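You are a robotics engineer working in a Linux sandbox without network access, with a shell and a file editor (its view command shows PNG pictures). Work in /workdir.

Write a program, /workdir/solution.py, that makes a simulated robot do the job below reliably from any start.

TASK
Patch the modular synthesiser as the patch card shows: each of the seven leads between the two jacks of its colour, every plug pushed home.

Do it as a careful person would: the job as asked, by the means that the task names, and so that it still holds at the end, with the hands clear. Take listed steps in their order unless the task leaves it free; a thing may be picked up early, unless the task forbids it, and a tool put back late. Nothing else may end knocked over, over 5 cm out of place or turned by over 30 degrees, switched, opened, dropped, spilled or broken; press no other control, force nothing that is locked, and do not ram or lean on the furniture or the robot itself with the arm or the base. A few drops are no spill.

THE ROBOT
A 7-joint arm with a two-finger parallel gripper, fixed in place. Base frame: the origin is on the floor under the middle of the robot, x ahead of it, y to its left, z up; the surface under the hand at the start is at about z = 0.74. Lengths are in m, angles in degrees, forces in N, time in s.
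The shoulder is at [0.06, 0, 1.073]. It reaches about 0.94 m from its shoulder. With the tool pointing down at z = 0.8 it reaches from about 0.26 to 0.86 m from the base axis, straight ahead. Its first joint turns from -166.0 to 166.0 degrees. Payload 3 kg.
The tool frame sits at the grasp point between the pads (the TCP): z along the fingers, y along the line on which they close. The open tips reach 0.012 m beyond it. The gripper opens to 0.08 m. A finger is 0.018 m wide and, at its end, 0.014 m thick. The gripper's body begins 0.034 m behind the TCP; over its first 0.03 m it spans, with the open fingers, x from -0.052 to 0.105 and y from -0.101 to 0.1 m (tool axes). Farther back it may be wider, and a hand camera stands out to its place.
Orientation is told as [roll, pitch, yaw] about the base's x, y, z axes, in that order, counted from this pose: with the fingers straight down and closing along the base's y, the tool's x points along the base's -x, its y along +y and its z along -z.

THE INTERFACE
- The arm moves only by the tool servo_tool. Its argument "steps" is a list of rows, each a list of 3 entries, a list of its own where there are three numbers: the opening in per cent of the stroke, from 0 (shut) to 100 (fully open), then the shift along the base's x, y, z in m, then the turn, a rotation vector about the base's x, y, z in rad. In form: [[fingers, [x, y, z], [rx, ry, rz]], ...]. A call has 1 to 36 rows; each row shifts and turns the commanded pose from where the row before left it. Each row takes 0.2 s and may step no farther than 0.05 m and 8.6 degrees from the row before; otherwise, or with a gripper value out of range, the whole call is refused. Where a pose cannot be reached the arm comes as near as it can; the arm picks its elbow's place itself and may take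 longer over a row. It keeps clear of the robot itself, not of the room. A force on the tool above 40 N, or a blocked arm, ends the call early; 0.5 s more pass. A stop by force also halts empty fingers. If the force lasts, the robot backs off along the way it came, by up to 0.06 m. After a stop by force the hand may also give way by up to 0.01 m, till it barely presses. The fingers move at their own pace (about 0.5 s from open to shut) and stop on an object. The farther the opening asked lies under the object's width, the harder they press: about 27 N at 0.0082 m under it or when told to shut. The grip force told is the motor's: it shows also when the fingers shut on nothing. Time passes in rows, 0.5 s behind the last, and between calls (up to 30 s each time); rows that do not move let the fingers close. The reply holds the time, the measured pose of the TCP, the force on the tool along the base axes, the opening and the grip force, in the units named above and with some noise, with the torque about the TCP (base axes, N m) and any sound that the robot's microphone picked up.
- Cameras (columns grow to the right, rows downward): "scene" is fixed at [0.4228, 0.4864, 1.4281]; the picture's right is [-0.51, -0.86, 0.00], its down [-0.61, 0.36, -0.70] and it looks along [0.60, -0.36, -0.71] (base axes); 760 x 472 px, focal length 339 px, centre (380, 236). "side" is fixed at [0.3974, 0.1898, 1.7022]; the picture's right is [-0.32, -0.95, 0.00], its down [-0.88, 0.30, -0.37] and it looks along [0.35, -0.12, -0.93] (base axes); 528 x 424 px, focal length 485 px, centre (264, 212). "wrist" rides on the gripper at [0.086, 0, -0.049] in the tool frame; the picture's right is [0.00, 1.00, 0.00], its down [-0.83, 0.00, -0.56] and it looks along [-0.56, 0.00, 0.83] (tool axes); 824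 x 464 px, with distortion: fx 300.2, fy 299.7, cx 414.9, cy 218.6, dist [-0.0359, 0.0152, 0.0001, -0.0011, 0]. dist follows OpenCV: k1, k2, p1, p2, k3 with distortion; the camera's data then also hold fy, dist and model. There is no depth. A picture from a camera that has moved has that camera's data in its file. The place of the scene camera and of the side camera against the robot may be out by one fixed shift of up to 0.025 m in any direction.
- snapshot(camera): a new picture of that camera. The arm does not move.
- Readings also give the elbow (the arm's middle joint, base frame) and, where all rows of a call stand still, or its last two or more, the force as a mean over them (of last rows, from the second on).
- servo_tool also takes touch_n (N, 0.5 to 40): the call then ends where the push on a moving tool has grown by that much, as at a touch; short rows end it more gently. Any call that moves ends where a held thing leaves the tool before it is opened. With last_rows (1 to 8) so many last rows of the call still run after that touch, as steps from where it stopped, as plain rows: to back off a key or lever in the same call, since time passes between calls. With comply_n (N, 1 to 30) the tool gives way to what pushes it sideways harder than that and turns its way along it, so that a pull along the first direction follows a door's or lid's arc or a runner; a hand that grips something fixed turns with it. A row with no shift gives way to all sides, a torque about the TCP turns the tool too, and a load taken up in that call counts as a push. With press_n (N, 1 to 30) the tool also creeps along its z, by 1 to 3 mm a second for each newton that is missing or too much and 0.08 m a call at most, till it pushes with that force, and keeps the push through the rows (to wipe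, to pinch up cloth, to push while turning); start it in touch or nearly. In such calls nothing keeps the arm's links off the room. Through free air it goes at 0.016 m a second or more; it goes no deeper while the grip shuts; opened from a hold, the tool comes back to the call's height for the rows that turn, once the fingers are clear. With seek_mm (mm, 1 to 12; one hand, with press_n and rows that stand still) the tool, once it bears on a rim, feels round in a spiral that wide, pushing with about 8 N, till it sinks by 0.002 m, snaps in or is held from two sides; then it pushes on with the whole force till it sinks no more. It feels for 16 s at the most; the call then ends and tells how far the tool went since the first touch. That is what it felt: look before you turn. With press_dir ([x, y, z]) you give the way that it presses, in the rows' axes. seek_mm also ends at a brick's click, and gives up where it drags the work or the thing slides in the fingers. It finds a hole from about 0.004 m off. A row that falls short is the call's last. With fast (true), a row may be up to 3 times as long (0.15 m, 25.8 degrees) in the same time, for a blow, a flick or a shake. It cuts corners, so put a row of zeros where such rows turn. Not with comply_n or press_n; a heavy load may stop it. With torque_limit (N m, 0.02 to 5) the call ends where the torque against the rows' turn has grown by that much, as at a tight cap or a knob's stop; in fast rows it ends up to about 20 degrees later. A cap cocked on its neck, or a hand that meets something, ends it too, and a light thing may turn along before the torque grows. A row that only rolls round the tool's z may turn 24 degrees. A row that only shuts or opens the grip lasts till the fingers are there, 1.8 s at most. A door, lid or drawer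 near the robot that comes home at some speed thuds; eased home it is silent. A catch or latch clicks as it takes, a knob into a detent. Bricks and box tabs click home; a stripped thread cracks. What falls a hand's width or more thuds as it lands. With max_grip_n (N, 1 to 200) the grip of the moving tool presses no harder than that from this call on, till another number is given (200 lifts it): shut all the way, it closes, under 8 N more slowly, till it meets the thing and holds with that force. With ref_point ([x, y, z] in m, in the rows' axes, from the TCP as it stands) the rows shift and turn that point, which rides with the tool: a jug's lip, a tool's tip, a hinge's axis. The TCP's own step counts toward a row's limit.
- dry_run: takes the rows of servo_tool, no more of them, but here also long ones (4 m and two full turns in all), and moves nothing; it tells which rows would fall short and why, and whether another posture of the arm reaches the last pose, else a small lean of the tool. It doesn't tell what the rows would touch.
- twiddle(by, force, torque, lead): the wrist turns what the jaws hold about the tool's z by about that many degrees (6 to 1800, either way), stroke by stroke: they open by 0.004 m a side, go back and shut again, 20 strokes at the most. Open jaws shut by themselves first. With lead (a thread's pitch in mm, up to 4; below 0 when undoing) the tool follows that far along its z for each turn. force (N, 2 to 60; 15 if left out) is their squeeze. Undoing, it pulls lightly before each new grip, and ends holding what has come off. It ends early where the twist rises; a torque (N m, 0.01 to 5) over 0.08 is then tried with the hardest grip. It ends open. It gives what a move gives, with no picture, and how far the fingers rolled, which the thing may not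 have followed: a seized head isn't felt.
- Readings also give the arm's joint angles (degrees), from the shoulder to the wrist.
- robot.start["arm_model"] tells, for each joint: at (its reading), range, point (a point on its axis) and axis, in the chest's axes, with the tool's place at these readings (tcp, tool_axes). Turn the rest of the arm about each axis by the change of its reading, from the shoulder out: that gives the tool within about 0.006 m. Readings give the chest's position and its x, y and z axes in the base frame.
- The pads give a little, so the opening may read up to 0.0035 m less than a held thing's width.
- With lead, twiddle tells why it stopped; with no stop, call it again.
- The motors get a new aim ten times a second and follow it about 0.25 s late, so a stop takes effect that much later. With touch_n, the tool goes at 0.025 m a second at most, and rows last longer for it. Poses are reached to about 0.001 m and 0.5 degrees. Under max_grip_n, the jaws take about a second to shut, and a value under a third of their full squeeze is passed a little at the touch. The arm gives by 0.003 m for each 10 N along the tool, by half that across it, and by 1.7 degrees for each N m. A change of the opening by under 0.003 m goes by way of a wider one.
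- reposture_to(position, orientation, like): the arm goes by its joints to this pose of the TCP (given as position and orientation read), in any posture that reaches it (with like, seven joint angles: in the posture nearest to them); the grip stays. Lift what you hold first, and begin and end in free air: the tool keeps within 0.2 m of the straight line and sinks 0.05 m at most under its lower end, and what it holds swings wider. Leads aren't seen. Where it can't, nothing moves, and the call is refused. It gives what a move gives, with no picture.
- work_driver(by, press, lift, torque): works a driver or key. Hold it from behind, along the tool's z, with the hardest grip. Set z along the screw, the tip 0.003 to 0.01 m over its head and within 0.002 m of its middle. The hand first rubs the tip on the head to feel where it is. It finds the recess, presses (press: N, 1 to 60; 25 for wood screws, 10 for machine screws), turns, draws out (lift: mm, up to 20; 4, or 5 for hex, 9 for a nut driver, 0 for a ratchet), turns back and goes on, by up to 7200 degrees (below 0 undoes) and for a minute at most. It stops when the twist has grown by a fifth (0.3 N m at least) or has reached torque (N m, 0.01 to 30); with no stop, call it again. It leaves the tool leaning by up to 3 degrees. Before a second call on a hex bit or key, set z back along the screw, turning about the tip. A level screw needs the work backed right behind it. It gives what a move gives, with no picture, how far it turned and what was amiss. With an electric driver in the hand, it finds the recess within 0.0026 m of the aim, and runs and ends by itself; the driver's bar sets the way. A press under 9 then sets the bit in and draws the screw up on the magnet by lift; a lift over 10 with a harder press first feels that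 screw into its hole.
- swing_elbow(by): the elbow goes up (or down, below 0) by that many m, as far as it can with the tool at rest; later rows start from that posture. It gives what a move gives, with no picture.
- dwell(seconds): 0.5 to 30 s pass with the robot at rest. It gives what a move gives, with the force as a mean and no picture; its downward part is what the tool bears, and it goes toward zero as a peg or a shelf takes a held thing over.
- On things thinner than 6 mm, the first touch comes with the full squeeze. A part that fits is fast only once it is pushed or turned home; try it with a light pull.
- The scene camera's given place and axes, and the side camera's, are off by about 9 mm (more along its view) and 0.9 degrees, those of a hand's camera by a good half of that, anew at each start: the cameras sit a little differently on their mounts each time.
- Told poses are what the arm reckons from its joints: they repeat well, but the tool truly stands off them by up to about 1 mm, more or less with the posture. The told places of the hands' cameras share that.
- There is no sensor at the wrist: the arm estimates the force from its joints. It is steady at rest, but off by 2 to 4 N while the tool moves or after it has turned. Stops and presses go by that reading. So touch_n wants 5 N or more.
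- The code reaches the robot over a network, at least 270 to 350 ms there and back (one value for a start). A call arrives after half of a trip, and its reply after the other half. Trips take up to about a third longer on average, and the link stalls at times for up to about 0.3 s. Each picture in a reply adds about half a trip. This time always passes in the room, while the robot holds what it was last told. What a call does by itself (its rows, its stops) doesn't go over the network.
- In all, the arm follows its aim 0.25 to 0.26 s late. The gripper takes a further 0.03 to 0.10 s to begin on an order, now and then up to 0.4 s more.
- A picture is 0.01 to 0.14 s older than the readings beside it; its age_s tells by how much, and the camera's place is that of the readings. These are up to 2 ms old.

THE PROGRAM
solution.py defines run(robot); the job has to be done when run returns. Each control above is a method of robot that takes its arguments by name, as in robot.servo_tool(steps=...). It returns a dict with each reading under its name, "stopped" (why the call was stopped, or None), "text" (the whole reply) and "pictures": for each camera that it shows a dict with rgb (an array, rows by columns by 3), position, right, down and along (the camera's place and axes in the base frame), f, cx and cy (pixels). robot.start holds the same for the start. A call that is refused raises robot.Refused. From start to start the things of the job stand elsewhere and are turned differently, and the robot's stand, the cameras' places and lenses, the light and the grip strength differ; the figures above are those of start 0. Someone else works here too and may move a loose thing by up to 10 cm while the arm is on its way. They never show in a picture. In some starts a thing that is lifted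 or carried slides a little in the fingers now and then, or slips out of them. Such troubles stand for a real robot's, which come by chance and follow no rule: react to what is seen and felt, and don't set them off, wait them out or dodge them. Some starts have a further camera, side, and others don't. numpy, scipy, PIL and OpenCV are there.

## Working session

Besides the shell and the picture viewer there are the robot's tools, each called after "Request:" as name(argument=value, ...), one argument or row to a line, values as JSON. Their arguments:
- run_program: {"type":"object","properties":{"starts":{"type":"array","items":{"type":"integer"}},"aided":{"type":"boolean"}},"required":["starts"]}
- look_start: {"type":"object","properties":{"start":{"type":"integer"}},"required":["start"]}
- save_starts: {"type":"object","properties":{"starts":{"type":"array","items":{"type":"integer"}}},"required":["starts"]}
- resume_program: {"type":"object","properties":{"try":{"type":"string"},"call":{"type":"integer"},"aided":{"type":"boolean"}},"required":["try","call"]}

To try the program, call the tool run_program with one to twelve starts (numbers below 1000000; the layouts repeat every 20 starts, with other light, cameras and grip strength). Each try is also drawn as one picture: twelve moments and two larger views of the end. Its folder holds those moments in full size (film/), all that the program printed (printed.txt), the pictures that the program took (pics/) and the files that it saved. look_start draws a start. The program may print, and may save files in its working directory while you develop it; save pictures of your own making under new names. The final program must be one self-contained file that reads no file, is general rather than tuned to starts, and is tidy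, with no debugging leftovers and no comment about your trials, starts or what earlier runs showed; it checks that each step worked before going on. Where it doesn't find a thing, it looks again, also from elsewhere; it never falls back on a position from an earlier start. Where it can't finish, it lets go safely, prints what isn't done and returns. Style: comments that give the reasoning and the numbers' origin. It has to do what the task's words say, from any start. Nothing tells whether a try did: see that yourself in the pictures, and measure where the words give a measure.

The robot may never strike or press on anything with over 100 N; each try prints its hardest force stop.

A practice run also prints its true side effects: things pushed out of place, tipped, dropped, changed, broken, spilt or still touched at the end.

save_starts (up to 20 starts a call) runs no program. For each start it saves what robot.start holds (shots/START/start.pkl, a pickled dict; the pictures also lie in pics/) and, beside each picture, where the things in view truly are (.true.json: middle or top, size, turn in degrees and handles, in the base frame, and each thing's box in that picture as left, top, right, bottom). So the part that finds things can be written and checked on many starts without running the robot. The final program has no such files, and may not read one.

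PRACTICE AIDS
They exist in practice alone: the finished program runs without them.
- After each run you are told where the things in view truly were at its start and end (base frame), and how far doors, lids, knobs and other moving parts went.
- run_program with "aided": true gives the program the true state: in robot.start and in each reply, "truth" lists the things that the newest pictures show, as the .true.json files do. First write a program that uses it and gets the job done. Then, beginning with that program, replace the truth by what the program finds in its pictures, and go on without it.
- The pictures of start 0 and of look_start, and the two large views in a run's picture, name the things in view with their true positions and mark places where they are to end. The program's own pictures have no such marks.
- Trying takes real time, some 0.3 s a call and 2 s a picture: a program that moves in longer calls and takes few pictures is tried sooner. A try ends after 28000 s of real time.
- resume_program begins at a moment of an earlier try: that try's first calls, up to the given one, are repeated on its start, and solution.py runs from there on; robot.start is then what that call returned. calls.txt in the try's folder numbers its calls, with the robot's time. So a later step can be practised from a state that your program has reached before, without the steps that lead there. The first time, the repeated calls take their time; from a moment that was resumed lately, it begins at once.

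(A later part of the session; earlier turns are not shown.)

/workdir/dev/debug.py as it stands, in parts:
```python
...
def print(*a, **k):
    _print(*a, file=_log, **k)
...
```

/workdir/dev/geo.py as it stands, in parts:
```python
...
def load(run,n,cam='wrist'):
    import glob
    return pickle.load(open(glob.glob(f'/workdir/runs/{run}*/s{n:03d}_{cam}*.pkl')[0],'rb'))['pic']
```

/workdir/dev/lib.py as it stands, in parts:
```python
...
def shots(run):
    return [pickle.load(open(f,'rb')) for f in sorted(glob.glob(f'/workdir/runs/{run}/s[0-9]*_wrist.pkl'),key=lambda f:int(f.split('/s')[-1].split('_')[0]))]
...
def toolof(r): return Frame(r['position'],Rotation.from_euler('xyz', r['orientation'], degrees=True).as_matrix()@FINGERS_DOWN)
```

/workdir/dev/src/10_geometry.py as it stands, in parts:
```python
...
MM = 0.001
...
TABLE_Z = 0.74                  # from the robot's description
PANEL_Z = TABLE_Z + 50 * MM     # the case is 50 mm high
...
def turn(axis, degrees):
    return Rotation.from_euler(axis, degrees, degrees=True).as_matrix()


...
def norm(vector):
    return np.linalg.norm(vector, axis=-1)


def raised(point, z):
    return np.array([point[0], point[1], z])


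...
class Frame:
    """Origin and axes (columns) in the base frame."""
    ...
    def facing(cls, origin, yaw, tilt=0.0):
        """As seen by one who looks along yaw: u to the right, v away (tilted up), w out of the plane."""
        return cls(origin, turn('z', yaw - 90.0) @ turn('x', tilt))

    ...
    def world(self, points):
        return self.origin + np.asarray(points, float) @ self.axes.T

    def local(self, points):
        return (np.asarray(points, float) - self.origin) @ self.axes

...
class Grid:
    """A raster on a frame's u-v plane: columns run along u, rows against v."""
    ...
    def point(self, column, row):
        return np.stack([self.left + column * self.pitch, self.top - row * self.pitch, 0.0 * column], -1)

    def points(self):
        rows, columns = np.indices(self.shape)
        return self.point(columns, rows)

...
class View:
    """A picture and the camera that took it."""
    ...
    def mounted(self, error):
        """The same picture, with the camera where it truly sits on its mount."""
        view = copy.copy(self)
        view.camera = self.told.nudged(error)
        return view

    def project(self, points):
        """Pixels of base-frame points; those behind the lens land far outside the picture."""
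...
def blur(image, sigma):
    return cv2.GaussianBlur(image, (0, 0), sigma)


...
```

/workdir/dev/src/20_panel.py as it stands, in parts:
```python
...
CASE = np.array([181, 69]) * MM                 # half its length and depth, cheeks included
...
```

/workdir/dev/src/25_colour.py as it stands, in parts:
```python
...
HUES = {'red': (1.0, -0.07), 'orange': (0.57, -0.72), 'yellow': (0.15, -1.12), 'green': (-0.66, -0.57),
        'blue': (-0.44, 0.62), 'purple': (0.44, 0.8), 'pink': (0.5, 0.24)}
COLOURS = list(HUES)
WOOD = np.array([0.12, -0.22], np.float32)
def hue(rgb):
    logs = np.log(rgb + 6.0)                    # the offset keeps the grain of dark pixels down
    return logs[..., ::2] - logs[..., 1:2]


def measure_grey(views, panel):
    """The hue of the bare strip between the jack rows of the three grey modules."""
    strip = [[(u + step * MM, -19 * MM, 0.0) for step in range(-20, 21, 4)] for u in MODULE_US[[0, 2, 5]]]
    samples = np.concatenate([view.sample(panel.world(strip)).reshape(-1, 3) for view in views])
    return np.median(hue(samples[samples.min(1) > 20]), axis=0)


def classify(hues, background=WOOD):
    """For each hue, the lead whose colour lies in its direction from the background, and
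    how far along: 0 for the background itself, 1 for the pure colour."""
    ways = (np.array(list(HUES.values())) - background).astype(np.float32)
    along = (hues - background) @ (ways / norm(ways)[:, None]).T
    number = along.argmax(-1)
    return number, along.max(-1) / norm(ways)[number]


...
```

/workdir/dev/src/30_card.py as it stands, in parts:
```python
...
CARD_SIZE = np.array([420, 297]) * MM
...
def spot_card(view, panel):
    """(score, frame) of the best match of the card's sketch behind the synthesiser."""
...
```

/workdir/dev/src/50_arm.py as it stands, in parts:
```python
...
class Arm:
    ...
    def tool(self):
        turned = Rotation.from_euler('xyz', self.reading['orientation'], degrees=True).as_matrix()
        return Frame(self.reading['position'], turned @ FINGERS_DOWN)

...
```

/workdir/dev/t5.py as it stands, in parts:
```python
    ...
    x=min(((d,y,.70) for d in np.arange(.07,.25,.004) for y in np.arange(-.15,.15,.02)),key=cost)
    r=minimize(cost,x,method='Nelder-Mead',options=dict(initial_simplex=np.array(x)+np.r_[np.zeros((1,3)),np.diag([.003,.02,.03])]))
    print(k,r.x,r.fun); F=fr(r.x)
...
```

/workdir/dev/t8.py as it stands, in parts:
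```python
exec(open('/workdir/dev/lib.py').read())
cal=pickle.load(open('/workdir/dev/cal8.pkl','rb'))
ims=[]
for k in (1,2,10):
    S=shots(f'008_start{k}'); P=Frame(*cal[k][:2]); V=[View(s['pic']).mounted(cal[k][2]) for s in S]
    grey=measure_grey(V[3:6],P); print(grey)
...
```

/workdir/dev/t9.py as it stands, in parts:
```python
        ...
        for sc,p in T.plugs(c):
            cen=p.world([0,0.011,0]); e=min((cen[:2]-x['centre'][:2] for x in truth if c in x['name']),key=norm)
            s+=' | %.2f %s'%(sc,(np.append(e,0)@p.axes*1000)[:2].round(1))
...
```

View /workdir/pics/a.png

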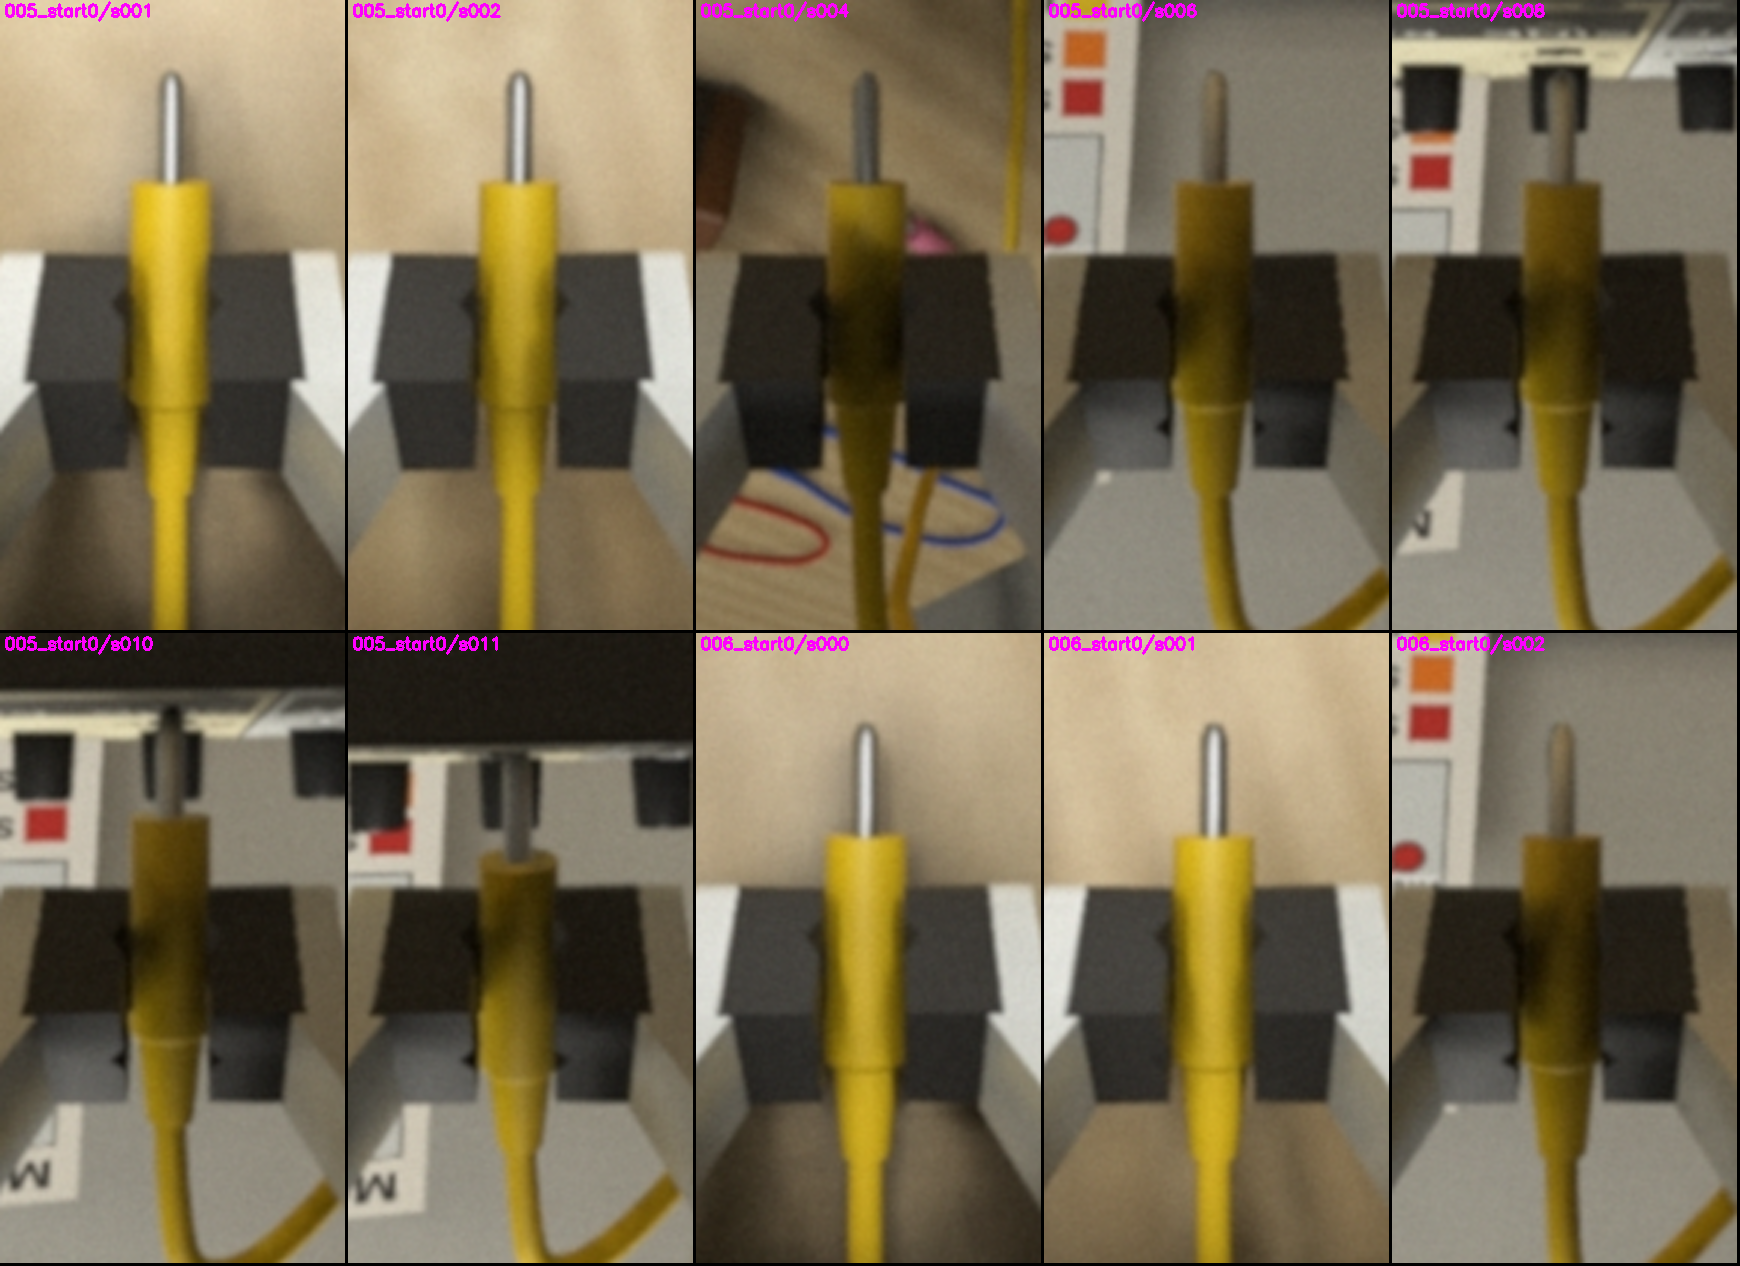

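```bash
cd /workdir; python3 -c "
import json;print({x['name'] for x in json.load(open('shots/1/pics/000_scene.true.json'))['things']})"; sed -i "s/for x in truth if c in x\['name'\])/for x in truth)/" dev/t9.py; python3 dev/t9.py
```

```text
{'blue modular lead', 'green modular lead', 'pink patch plug', 'orange modular lead', 'red modular lead', 'yellow modular lead', 'red patch plug', 'pink modular lead', 'blue patch plug', 'green patch plug', 'yellow patch plug'}
1 {'red': [4, 0], 'orange': [8, 1], 'yellow': [5, 2], 'green': [7, 3], 'blue': [6, 4], 'purple': [10, 6], 'pink': [11, 9]}
   red  | 0.97 [ 0.5 -0.2] | 0.95 [0.5 0.6]
   orange  | 0.98 [-0.4  0. ] | 0.97 [-0.6  0.2]
   yellow  | 0.98 [-0.1 -0.2] | 0.84 [0.3 9.3] | 0.58 [175.8 -43.3]
   green  | 0.99 [ 0.6 -1.1] | 0.99 [ 0.2 -1.7]
   blue  | 0.99 [ 0.4 -0.5] | 0.99 [ 0.5 -0.9]
   purple  | 0.99 [ 63.6 -39.6] | 0.99 [105.6 -39.6]
   pink  | 0.98 [-0.8  0.2] | 0.96 [ 0.  -0.3] | 0.66 [  -2.4 -131.3]
2.466311454772949 0.5099740028381348 3.0371196269989014 9.885218751553822 [0.53  0.455]
2 {'red': [4, 0], 'orange': [8, 1], 'yellow': [5, 2], 'green': [7, 3], 'blue': [6, 4], 'purple': [10, 6], 'pink': [11, 9]}
   red  | 0.98 [ 0.6 -0.2] | 0.97 [0.6 0.4]
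   orange  | 0.98 [ 38.4 -16.5] | 0.98 [ 80.5 -16.3] | 0.69 [ 145.8 -277.3]
   yellow  | 0.99 [-0.2  0.6] | 0.99 [ 0.4 -0. ] | 0.59 [-167.1   46.6]
   green  | 0.99 [-0.7  0.9] | 0.98 [-0.9  0.7]
   blue  | 0.99 [ 0.8 -1.3] | 0.99 [ 0.6 -1.2]
   purple 
   pink  | 0.98 [ 0.7 -0.7] | 0.98 [ 0.6 -0.9] | 0.68 [-214.6  176.9] | 0.60 [ 219.1 -247.5] | 0.60 [-40.2 277.6] | 0.54 [  77.1 -311. ]
2.4204564094543457 0.46765589714050293 2.953120231628418 -14.93539923137871 [0.515  0.5075]
7 {'red': [4, 0], 'orange': [8, 1], 'yellow': [5, 2], 'green': [7, 3], 'blue': [6, 4], 'purple': [10, 6], 'pink': [11, 9]}
   red  | 0.97 [ 1.2 -1.4] | 0.92 [ 0.6 -0.5]
   orange  | 0.92 [ -10.  -141.1] | 0.90 [ -10.8 -150.1] | 0.66 [-13.2  88. ] | 0.64 [  8.9 -20.3] | 0.58 [-10.2 105.3]
   yellow  | 0.95 [0.8 0.4] | 0.93 [ 0.7 -0.2] | 0.68 [ -0.  -53.3]
   green  | 0.98 [-0.7  0.9] | 0.98 [-0.7  0.5]
   blue  | 0.95 [ 1.1 -0.9] | 0.94 [1.2 0.1]
   purple  | 0.99 [132.4 -34.4] | 0.99 [174.5 -34.5]
   pink  | 0.98 [0.3 0.3] | 0.98 [-0.1  0. ] | 0.64 [ -80.6 -154.3]
2.1920437812805176 0.4458770751953125 2.977247476577759 -16.235273001945643 [0.5125 0.5025]
10 {'red': [4, 0], 'orange': [8, 1], 'yellow': [5, 2], 'green': [7, 3], 'blue': [6, 4], 'purple': [10, 6], 'pink': [11, 9]}
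   red  | 0.98 [ 0.3 -2.4] | 0.97 [ 1.1 -1.5]
   orange  | 0.98 [0.2 1.1] | 0.98 [-0.4  1.1]
   yellow  | 0.98 [ 0.7 -0.3] | 0.98 [0.9 0.5]
   green  | 0.98 [-0.9 -1.2] | 0.97 [-1. -1.]
   blue  | 0.99 [ 0.5 -0.8] | 0.98 [ 1.3 -0.4]
   purple  | 0.99 [ 78.9 -32.4] | 0.99 [121.  -32.1]
   pink  | 0.97 [0.5 0.5] | 0.96 [ 0.5 -0.5] | 0.80 [ -0.6 -14.1] | 0.80 [ -0.6 -14. ] | 0.66 [-113.9 -124.9] | 0.64 [ 137.2 -101.8] | 0.60 [ 0.4 29.3]
2.1776392459869385 0.4167771339416504 2.7441632747650146 -73.76960662680557 [0.5125 0.5175]
16 {'red': [4, 0], 'orange': [8, 1], 'yellow': [5, 2], 'green': [7, 3], 'blue': [6, 4], 'purple': [10, 6], 'pink': [11, 9]}
   red  | 0.95 [-0.2  0.3] | 0.92 [0.2 0.1]
   orange  | 0.80 [98.9 63.9] | 0.77 [96.7 59.1]
   yellow  | 0.98 [0.7 1.6] | 0.98 [0.  1.5] | 0.68 [ -85.4 -153.1] | 0.58 [180.  -13.6]
   green  | 0.97 [-1.5 -0.6] | 0.95 [-1.8  0.4]
   blue  | 0.98 [-0.3 -0.7] | 0.97 [-0.3 -0.7]
   purple  | 0.99 [ 210.6 -173.8] | 0.99 [ 252.2 -174.5]
   pink  | 0.98 [-1.1  0.2] | 0.98 [-0.4  0.1]
2.276552200317383 0.4460113048553467 2.7829437255859375 -43.13536646964829 [0.53 0.4 ]
19 {'red': [4, 0], 'orange': [8, 1], 'yellow': [5, 2], 'green': [7, 3], 'blue': [6, 4], 'purple': [10, 6], 'pink': [11, 9]}
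   red  | 0.98 [-0.5  0.5] | 0.96 [0.3 0.5]
   orange  | 0.97 [0.8 1.1] | 0.95 [0.8 1.7] | 0.65 [ -3.6 -94.9]
   yellow  | 0.98 [-0.1  1.4] | 0.98 [-1.1  1.4] | 0.64 [  16.7 -164.3] | 0.63 [ -93.5 -149.9] | 0.56 [159.6 -86.5]
   green  | 0.98 [0.3 1.1] | 0.97 [0.3 1.4]
   blue  | 0.99 [-0.6 -0.4] | 0.99 [-0.5 -0.2]
   purple  | 0.99 [210.4  12.9] | 0.99 [252.5  11.5]
   pink  | 0.98 [-0.2  0.6] | 0.98 [-0.9 -0.1]
2.225470542907715 0.46831369400024414 2.7342820167541504 0.36851976315404045 [0.5275 0.3925]
```

View /workdir/pics/a.png

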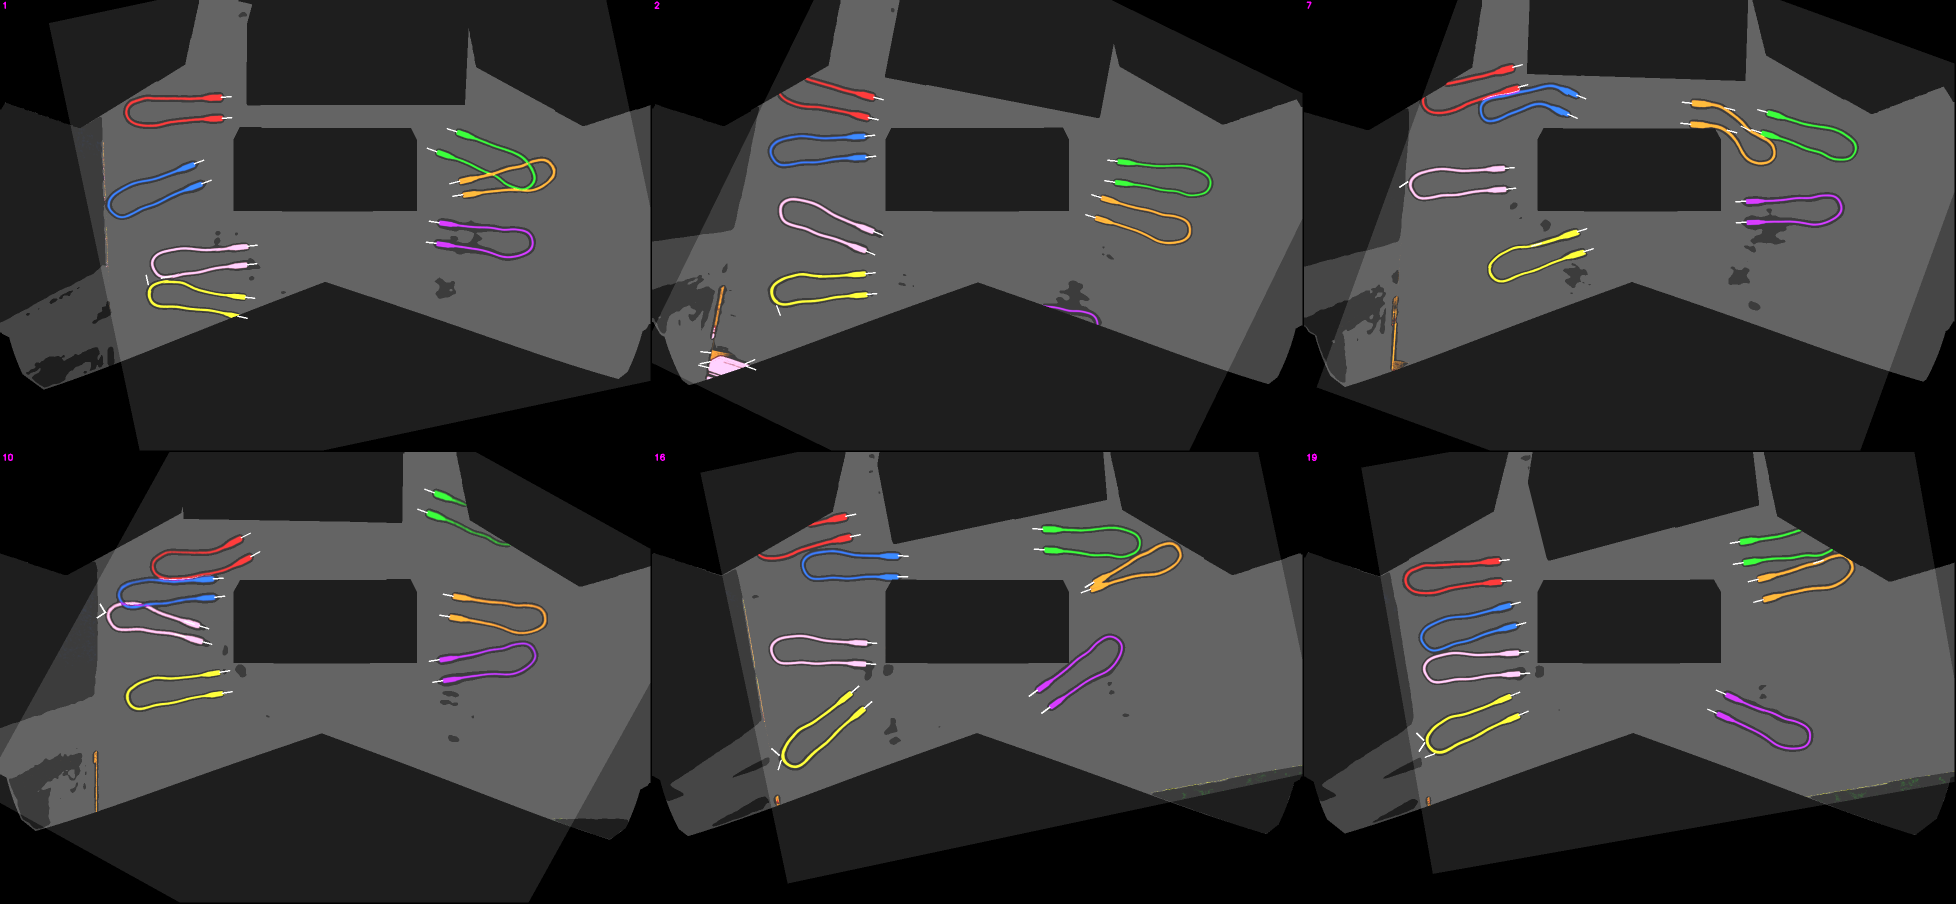

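```bash
cd /workdir; python3 - <<'E'
import re
s=open('dev/src/25_colour.py').read()
i=s.index('def classify')
s=s[:i]+'''def classify(hues):
    """For a map of hues: the lead whose colour lies in each one's direction from bare wood,
    and how much of the pixel it covers (0 to 1).  Grain and glare stay under a fifth of the way."""
    ways = (np.array(list(HUES.values())) - WOOD).astype(np.float32)
    number = ((blur(hues, 1.0) - WOOD) @ (ways / norm(ways)[:, None]).T).argmax(-1)
    share = ((hues - WOOD) * (ways / norm(ways)[:, None] ** 2)[number]).sum(-1)
    return number, np.clip((share - 0.2) / 0.55, 0, 1)
'''
open('dev/src/25_colour.py','w').write(s)
E
cat > dev/src/40_table.py <<'E'


# ---------------------------------------------------------------- the leads on the table
# Sizes were measured on close-ups: a bare pin, a coloured barrel, a tapering sleeve, the cable.

PIN_LENGTH = 14 * MM
BARREL_LENGTH = 26 * MM
BARREL_RADIUS = 5 * MM
LYING_Z = TABLE_Z + BARREL_RADIUS               # of a lying plug's axis


def standardised(patches):
    """Each patch (the last two axes) with zero mean and unit length, so that products are correlations."""
    centred = patches - patches.mean((-2, -1), keepdims=True)
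    return centred / np.sqrt((centred ** 2).sum((-2, -1), keepdims=True) + 1.0)


class Shape:
    """A round piece of a lead seen from above, given by its radius (mm) at places (mm) along it."""

    def __init__(self, places, radii):
        self.spots = Grid((-8 * MM, 8 * MM), (places[0] * MM, places[-1] * MM), 1 * MM).points()
        across, along, _ = np.moveaxis(self.spots, -1, 0) / MM
        inside = np.clip(np.interp(along, places, radii) - np.abs(across) + 0.5, 0, 1)
        self.pattern = standardised(blur(inside.astype(np.float32), 0.8))


# A plug's frame has its origin in the middle of the barrel and v towards the cable.
PLUG = Shape([-19, -13.5, -12.5, 12.5, 13.5, 22.5, 23.5, 25], [-1, -1, 5, 5, 4, 2.5, 2, 2])
CABLE = Shape([-8, 8], [2, 2])


def box_corners(frame, u_range, v_range, w_range):
    return frame.world([(u, v, w) for u in u_range for v in v_range for w in w_range])


def blank_hull(mask, pixels):
    cv2.fillConvexPoly(mask, cv2.convexHull(np.rint(np.clip(pixels, -20000, 20000)).astype(np.int32)), 0)


class Table:
    """A map of the table from above; each picture renews the part that it shows."""

    GRID = Grid((-0.65, 0.65), (-0.55, 0.35), 1 * MM)

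    def __init__(self, panel, card, grey):
        self.panel, self.card, self.grey = panel, card, grey
        self.frame = Frame.facing(raised(panel.origin, LYING_Z - 1 * MM), panel.yaw)
        self.points = self.frame.world(self.GRID.points())
        self.hues = np.full(self.GRID.shape + (2,), WOOD)
        self.seen = np.zeros(self.GRID.shape, bool)
        self.top = self.half_size = self.on_top = self.number = self.covered = None

    def cell(self, points):
        return self.GRID.cell(self.frame.local(points))

    def sample(self, image, points):
        cells = self.cell(points).astype(np.float32).reshape(len(points), -1, 2)
        return cv2.remap(image, cells, None, cv2.INTER_LINEAR).reshape(np.shape(points)[:-1])

    def renew(self, view, tool):
        eye = view.camera.origin
        clear = np.ones(view.rgb.shape[:2], np.float32)
        for side in (-1, 1):                    # the fingers, 20 mm apart or less, up to their knuckles
            finger = [(x, side * y, z) for x in (-0.012, 0.012)
                      for y, z in ((0, 0.015), (0.027, 0.015), (0, -0.03), (0.05, -0.03))]
            blank_hull(clear, view.project(tool.world(finger)))
        shown = (view.sample(self.points, clear) > 0.99).astype(np.uint8)
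        shown &= norm(self.points[..., :2] - eye[:2]) < 1.4 * (eye[2] - TABLE_Z)    # slanting rays smear
        case = box_corners(self.panel, (-CASE[0], CASE[0]), (-CASE[1], CASE[1]), (TABLE_Z - PANEL_Z, 0.0))
        card = box_corners(self.card, (-0.215, 0.215), (0, min(CARD_SIZE[1], eye[2] - TABLE_Z)), (-0.005, 0.005))
        for corners in (case, np.vstack([card, [raised(corner, TABLE_Z) for corner in card]])):
            drop = np.maximum(eye[2] - corners[:, 2:], 0.005)
            blank_hull(shown, self.cell(eye + (corners - eye) * (eye[2] - self.frame.origin[2]) / drop))
        shown = cv2.erode(shown, np.ones((5, 5))) > 0
        self.hues[shown] = (hue(view.sample(self.points)) - self.grey)[shown]
        self.seen |= shown
        self.number, self.covered = classify(self.hues)

    def find_edges(self):
        """Fits the rectangle that takes in most wood and least else; the room begins beyond it."""
        soft = blur(self.hues, 3.0)
        wood = np.median(soft[self.seen & (norm(self.points - self.frame.origin) < 0.3)], axis=0)
        # Wall and floor count five times as much, since other furniture may be of wood too.
        other = cv2.morphologyEx((norm(soft - wood) > 0.09).astype(np.uint8), cv2.MORPH_OPEN, np.ones((25, 25)))
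        evidence = np.where(self.seen, 1.0 - 6.0 * other, -0.05).astype(np.float32)
        grid = Grid((-0.6, 0.6), (-0.6, 0.6), 5 * MM)
        middle = grid.shape[0] // 2
        best = -np.inf
        for yaw in self.frame.yaw + np.arange(-30, 31):
            frame = Frame.facing(self.frame.origin, yaw)
            image = self.sample(evidence, frame.world(grid.points()))
            spans = [slice(middle - 40, middle + 40)] * 2
            for axis in (1, 0, 1, 0):
                sums = np.cumsum(image[spans[0]].sum(0) if axis else image[:, spans[1]].sum(1))
                spans[axis] = slice(sums[:middle].argmin() + 1, middle + sums[middle:].argmax() + 1)
            rows, columns = spans
            if image[rows, columns].sum() > best:
                best = image[rows, columns].sum()
                low, high = grid.point(np.array([columns.start, columns.stop]) - 0.5,
                                       np.array([rows.stop, rows.start]) - 0.5)
                self.top, self.half_size = Frame(frame.world((low + high) / 2), frame.axes), (high - low)[:2] / 2
        self.on_top = self.overhang(self.points) < 0.0

    def overhang(self, points):
        """How far points lie beyond the table's edges; negative on the table."""
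        return (np.abs(self.top.local(points)[..., :2]) - self.half_size).max(-1)

    def cover(self, colour):
        return self.covered * (self.on_top & (self.number == COLOURS.index(colour)))

    def find(self, shape, cover, sigma, least_score):
        """Frames of the places where the shape lies in a colour's cover, the clearest first.

        It is sought along the ridges that stay bright under a blur of sigma (mm).
        """
        def scored(points):
            return (standardised(self.sample(cover, points)) * shape.pattern).sum((-2, -1))

        def placed(values):
            return Frame.facing(raised(values * MM, LYING_Z), 3 * values[2])

        soft = blur(cover, sigma)
        places = self.points[soft > np.maximum(0.55, cv2.dilate(soft, np.ones((5, 5))) - 0.03)]
        places = places[::3 + len(places) // 500]
        if not len(places):
            return []
        yaws = np.arange(0, 360, 10)
        scores = np.transpose([scored(places[:, None, None] + shape.spots @ turn('z', yaw - 90).T) for yaw in yaws])
        found = []
        while scores.max() > least_score - 0.15:
            place, way = np.unravel_index(scores.argmax(), scores.shape)
            guess = np.append(places[place, :2] / MM, yaws[way] / 3)
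            fit = minimize(lambda values: -scored(placed(values).world(shape.spots)), guess, method='Nelder-Mead',
                           options={'initial_simplex': guess + 1.5 * np.eye(4, 3), 'xatol': 0.05, 'fatol': 1e-3})
            frame = placed(fit.x)
            across, along, _ = np.abs(frame.local(places).T)
            scores[(across < 7 * MM) & (along < shape.spots[..., 1].max())] = scores[place] = 0
            if -fit.fun > least_score and all(norm(frame.origin - other.origin) > 7 * MM for other in found):
                found.append(frame)
        return found

    def clutter(self, colour, piece, yaw):
        """Area (square mm) of leads, other than the piece itself, where the fingers would come down on it."""
        spots = Frame.facing(piece.origin, yaw).world(Grid((-23 * MM, 23 * MM), (-9 * MM, 13 * MM), 1 * MM).points())
        column, row = np.moveaxis(np.rint(self.cell(spots)).astype(int), -1, 0)
        at = np.clip(row, 0, self.GRID.shape[0] - 1), np.clip(column, 0, self.GRID.shape[1] - 1)
        own = (self.number[at] == COLOURS.index(colour)) & (np.abs(piece.local(spots)[..., 0]) < 7.5 * MM)
        return self.covered[at][~own].sum()
E
cat > dev/t9.py <<'E'
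exec(open('/workdir/dev/lib.py').read())
cal=pickle.load(open('/workdir/dev/cal8.pkl','rb'))
for k in (7,10,16):
    S=shots(f'008_start{k}'); P=Frame(*cal[k][:2]); V=[View(s['pic']).mounted(cal[k][2]) for s in S]
    grey=measure_grey(V[3:6],P); sc,card=spot_card(V[0],P)
    T=Table(P,card,grey); t=time.time()
    for i in (0,1,7,2,6): T.renew(V[i],toolof(S[i]['r']))
    t1=time.time(); T.find_edges(); t2=time.time()
    for c in COLOURS:
        pl=T.find(PLUG,T.cover(c),3.5,0.75); t3=time.time(); ca=T.find(CABLE,T.cover(c),1.2,0.8)
        print('  ',c,[round(T.clutter(c,p,p.yaw)) for p in pl],[round(T.clutter(c,p,p.yaw)) for p in ca],round(time.time()-t3,2))
    print(t1-t,t2-t1,time.time()-t2,T.top.yaw,T.half_size)
E
python3 dev/t9.py
```

```text
   red [132, 0] [0, 0, 0, 0, 70, 0, 0, 0, 0, 0, 0, 9, 136, 0, 0, 126, 138, 0, 0] 0.26
   orange [0, 0] [0, 0, 0, 0, 0, 0, 0, 0, 0, 0, 208, 0, 202, 0, 0, 0, 158, 0, 0, 0, 0, 0, 0, 0, 0, 2, 83, 0, 0, 0] 0.29
   yellow [0, 0] [0, 0, 0, 0, 0, 0, 0, 0, 0, 0, 0, 0, 0, 0, 0, 0, 0, 0, 0, 0, 0, 0] 0.29
   green [0, 127] [0, 0, 0, 0, 0, 0, 0, 0, 0, 0, 0, 0, 0, 0, 0, 0, 0, 0, 0, 0, 0, 0, 0] 0.3
   blue [0, 0] [0, 0, 0, 0, 0, 0, 0, 0, 0, 0, 0, 0, 0, 0, 220, 0, 171, 0, 0, 136, 137, 145, 1] 0.42
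   purple [0, 0] [0, 0, 0, 0, 0, 0, 0, 0, 0, 0, 0, 0, 0, 0, 0, 0, 0, 0, 0, 0, 0, 0, 0, 0, 0, 0, 0, 0, 280] 0.38
   pink [0, 0] [0, 0, 0, 0, 0, 0, 0, 0, 0, 0, 0, 0, 0, 0, 0, 0, 0, 0, 0, 0, 0, 0, 0, 1, 0] 0.65
2.104947328567505 0.35215210914611816 3.090954065322876 -0.23527300194564305 [0.525  0.3675]
   red [0, 0] [0, 75, 0, 257, 0, 0, 0, 0, 226, 0, 161, 0, 82, 131, 7, 137, 109] 0.38
   orange [0, 0] [0, 0, 7, 52, 0, 0, 0, 0, 0, 0, 64, 0, 0, 0, 0, 0, 0, 0, 0, 0, 0, 0, 0] 0.43
   yellow [0, 0] [0, 0, 0, 0, 0, 0, 0, 0, 0, 0, 0, 0, 0, 0, 0, 0, 0, 0, 0, 0, 0, 0, 0, 0, 0, 0, 0, 0] 0.45
   green [0, 0] [0, 0] 0.26
   blue [0, 83] [46, 138, 111, 0, 84, 0, 107, 0, 107, 113, 1, 113, 140, 0, 120, 111, 133, 2, 120, 3] 0.54
   purple [0, 0] [0, 0, 64, 0, 0, 0, 20, 0, 0, 0, 0, 0, 0, 0, 0, 0, 0, 0, 0, 0, 0, 141, 0, 0, 41, 153, 94] 0.61
   pink [2, 1, 4] [0, 0, 60, 16, 0, 0, 0, 0, 0, 0, 0, 0, 0, 0, 47, 0, 0, 0, 122, 2, 12, 104] 0.56
2.6298491954803467 0.47925615310668945 3.8363914489746094 -45.76960662680557 [0.5275 0.3625]
   red [2, 0] [84, 85, 8, 0, 0, 85, 83, 0, 0, 83, 0, 0, 63, 0] 0.23
   orange [174, 205] [83, 0, 97, 0, 0, 14, 0, 81, 75, 51, 78, 0, 82, 0, 161, 98, 2, 0, 0, 0, 0, 0, 0, 0] 0.32
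   yellow [0, 0] [0, 0, 0, 0, 0, 0, 0, 0, 0, 0, 0, 0, 0, 0, 0, 0, 0, 0, 0, 0, 0, 0, 0, 0] 0.47
   green [0, 0] [0, 0, 0, 0, 0, 0, 0, 0, 0, 46, 0, 0, 0, 0, 0, 111, 0, 0, 111, 0, 0, 0, 0, 10] 0.37
   blue [0, 0] [0, 0, 0, 0, 0, 0, 38, 108, 0, 0, 0, 0, 119, 111, 0, 6, 96, 0, 0, 103, 0, 92, 0, 0, 27] 0.49
   purple [0, 0] [0, 0, 0, 0, 0, 0, 0, 0, 0, 0, 0, 0, 0, 0, 0, 0, 0, 0, 0, 0, 0, 0, 0, 0, 0, 0] 0.38
   pink [0, 0] [0, 0, 0, 0, 0, 0, 0, 0, 0, 0, 0, 0, 0, 0, 0, 0, 0, 0, 0, 0, 0, 0, 0, 0, 0, 0, 0, 0, 0] 0.49
2.4557294845581055 0.38733339309692383 3.332918405532837 -45.13536646964829 [0.5275 0.385 ]
```

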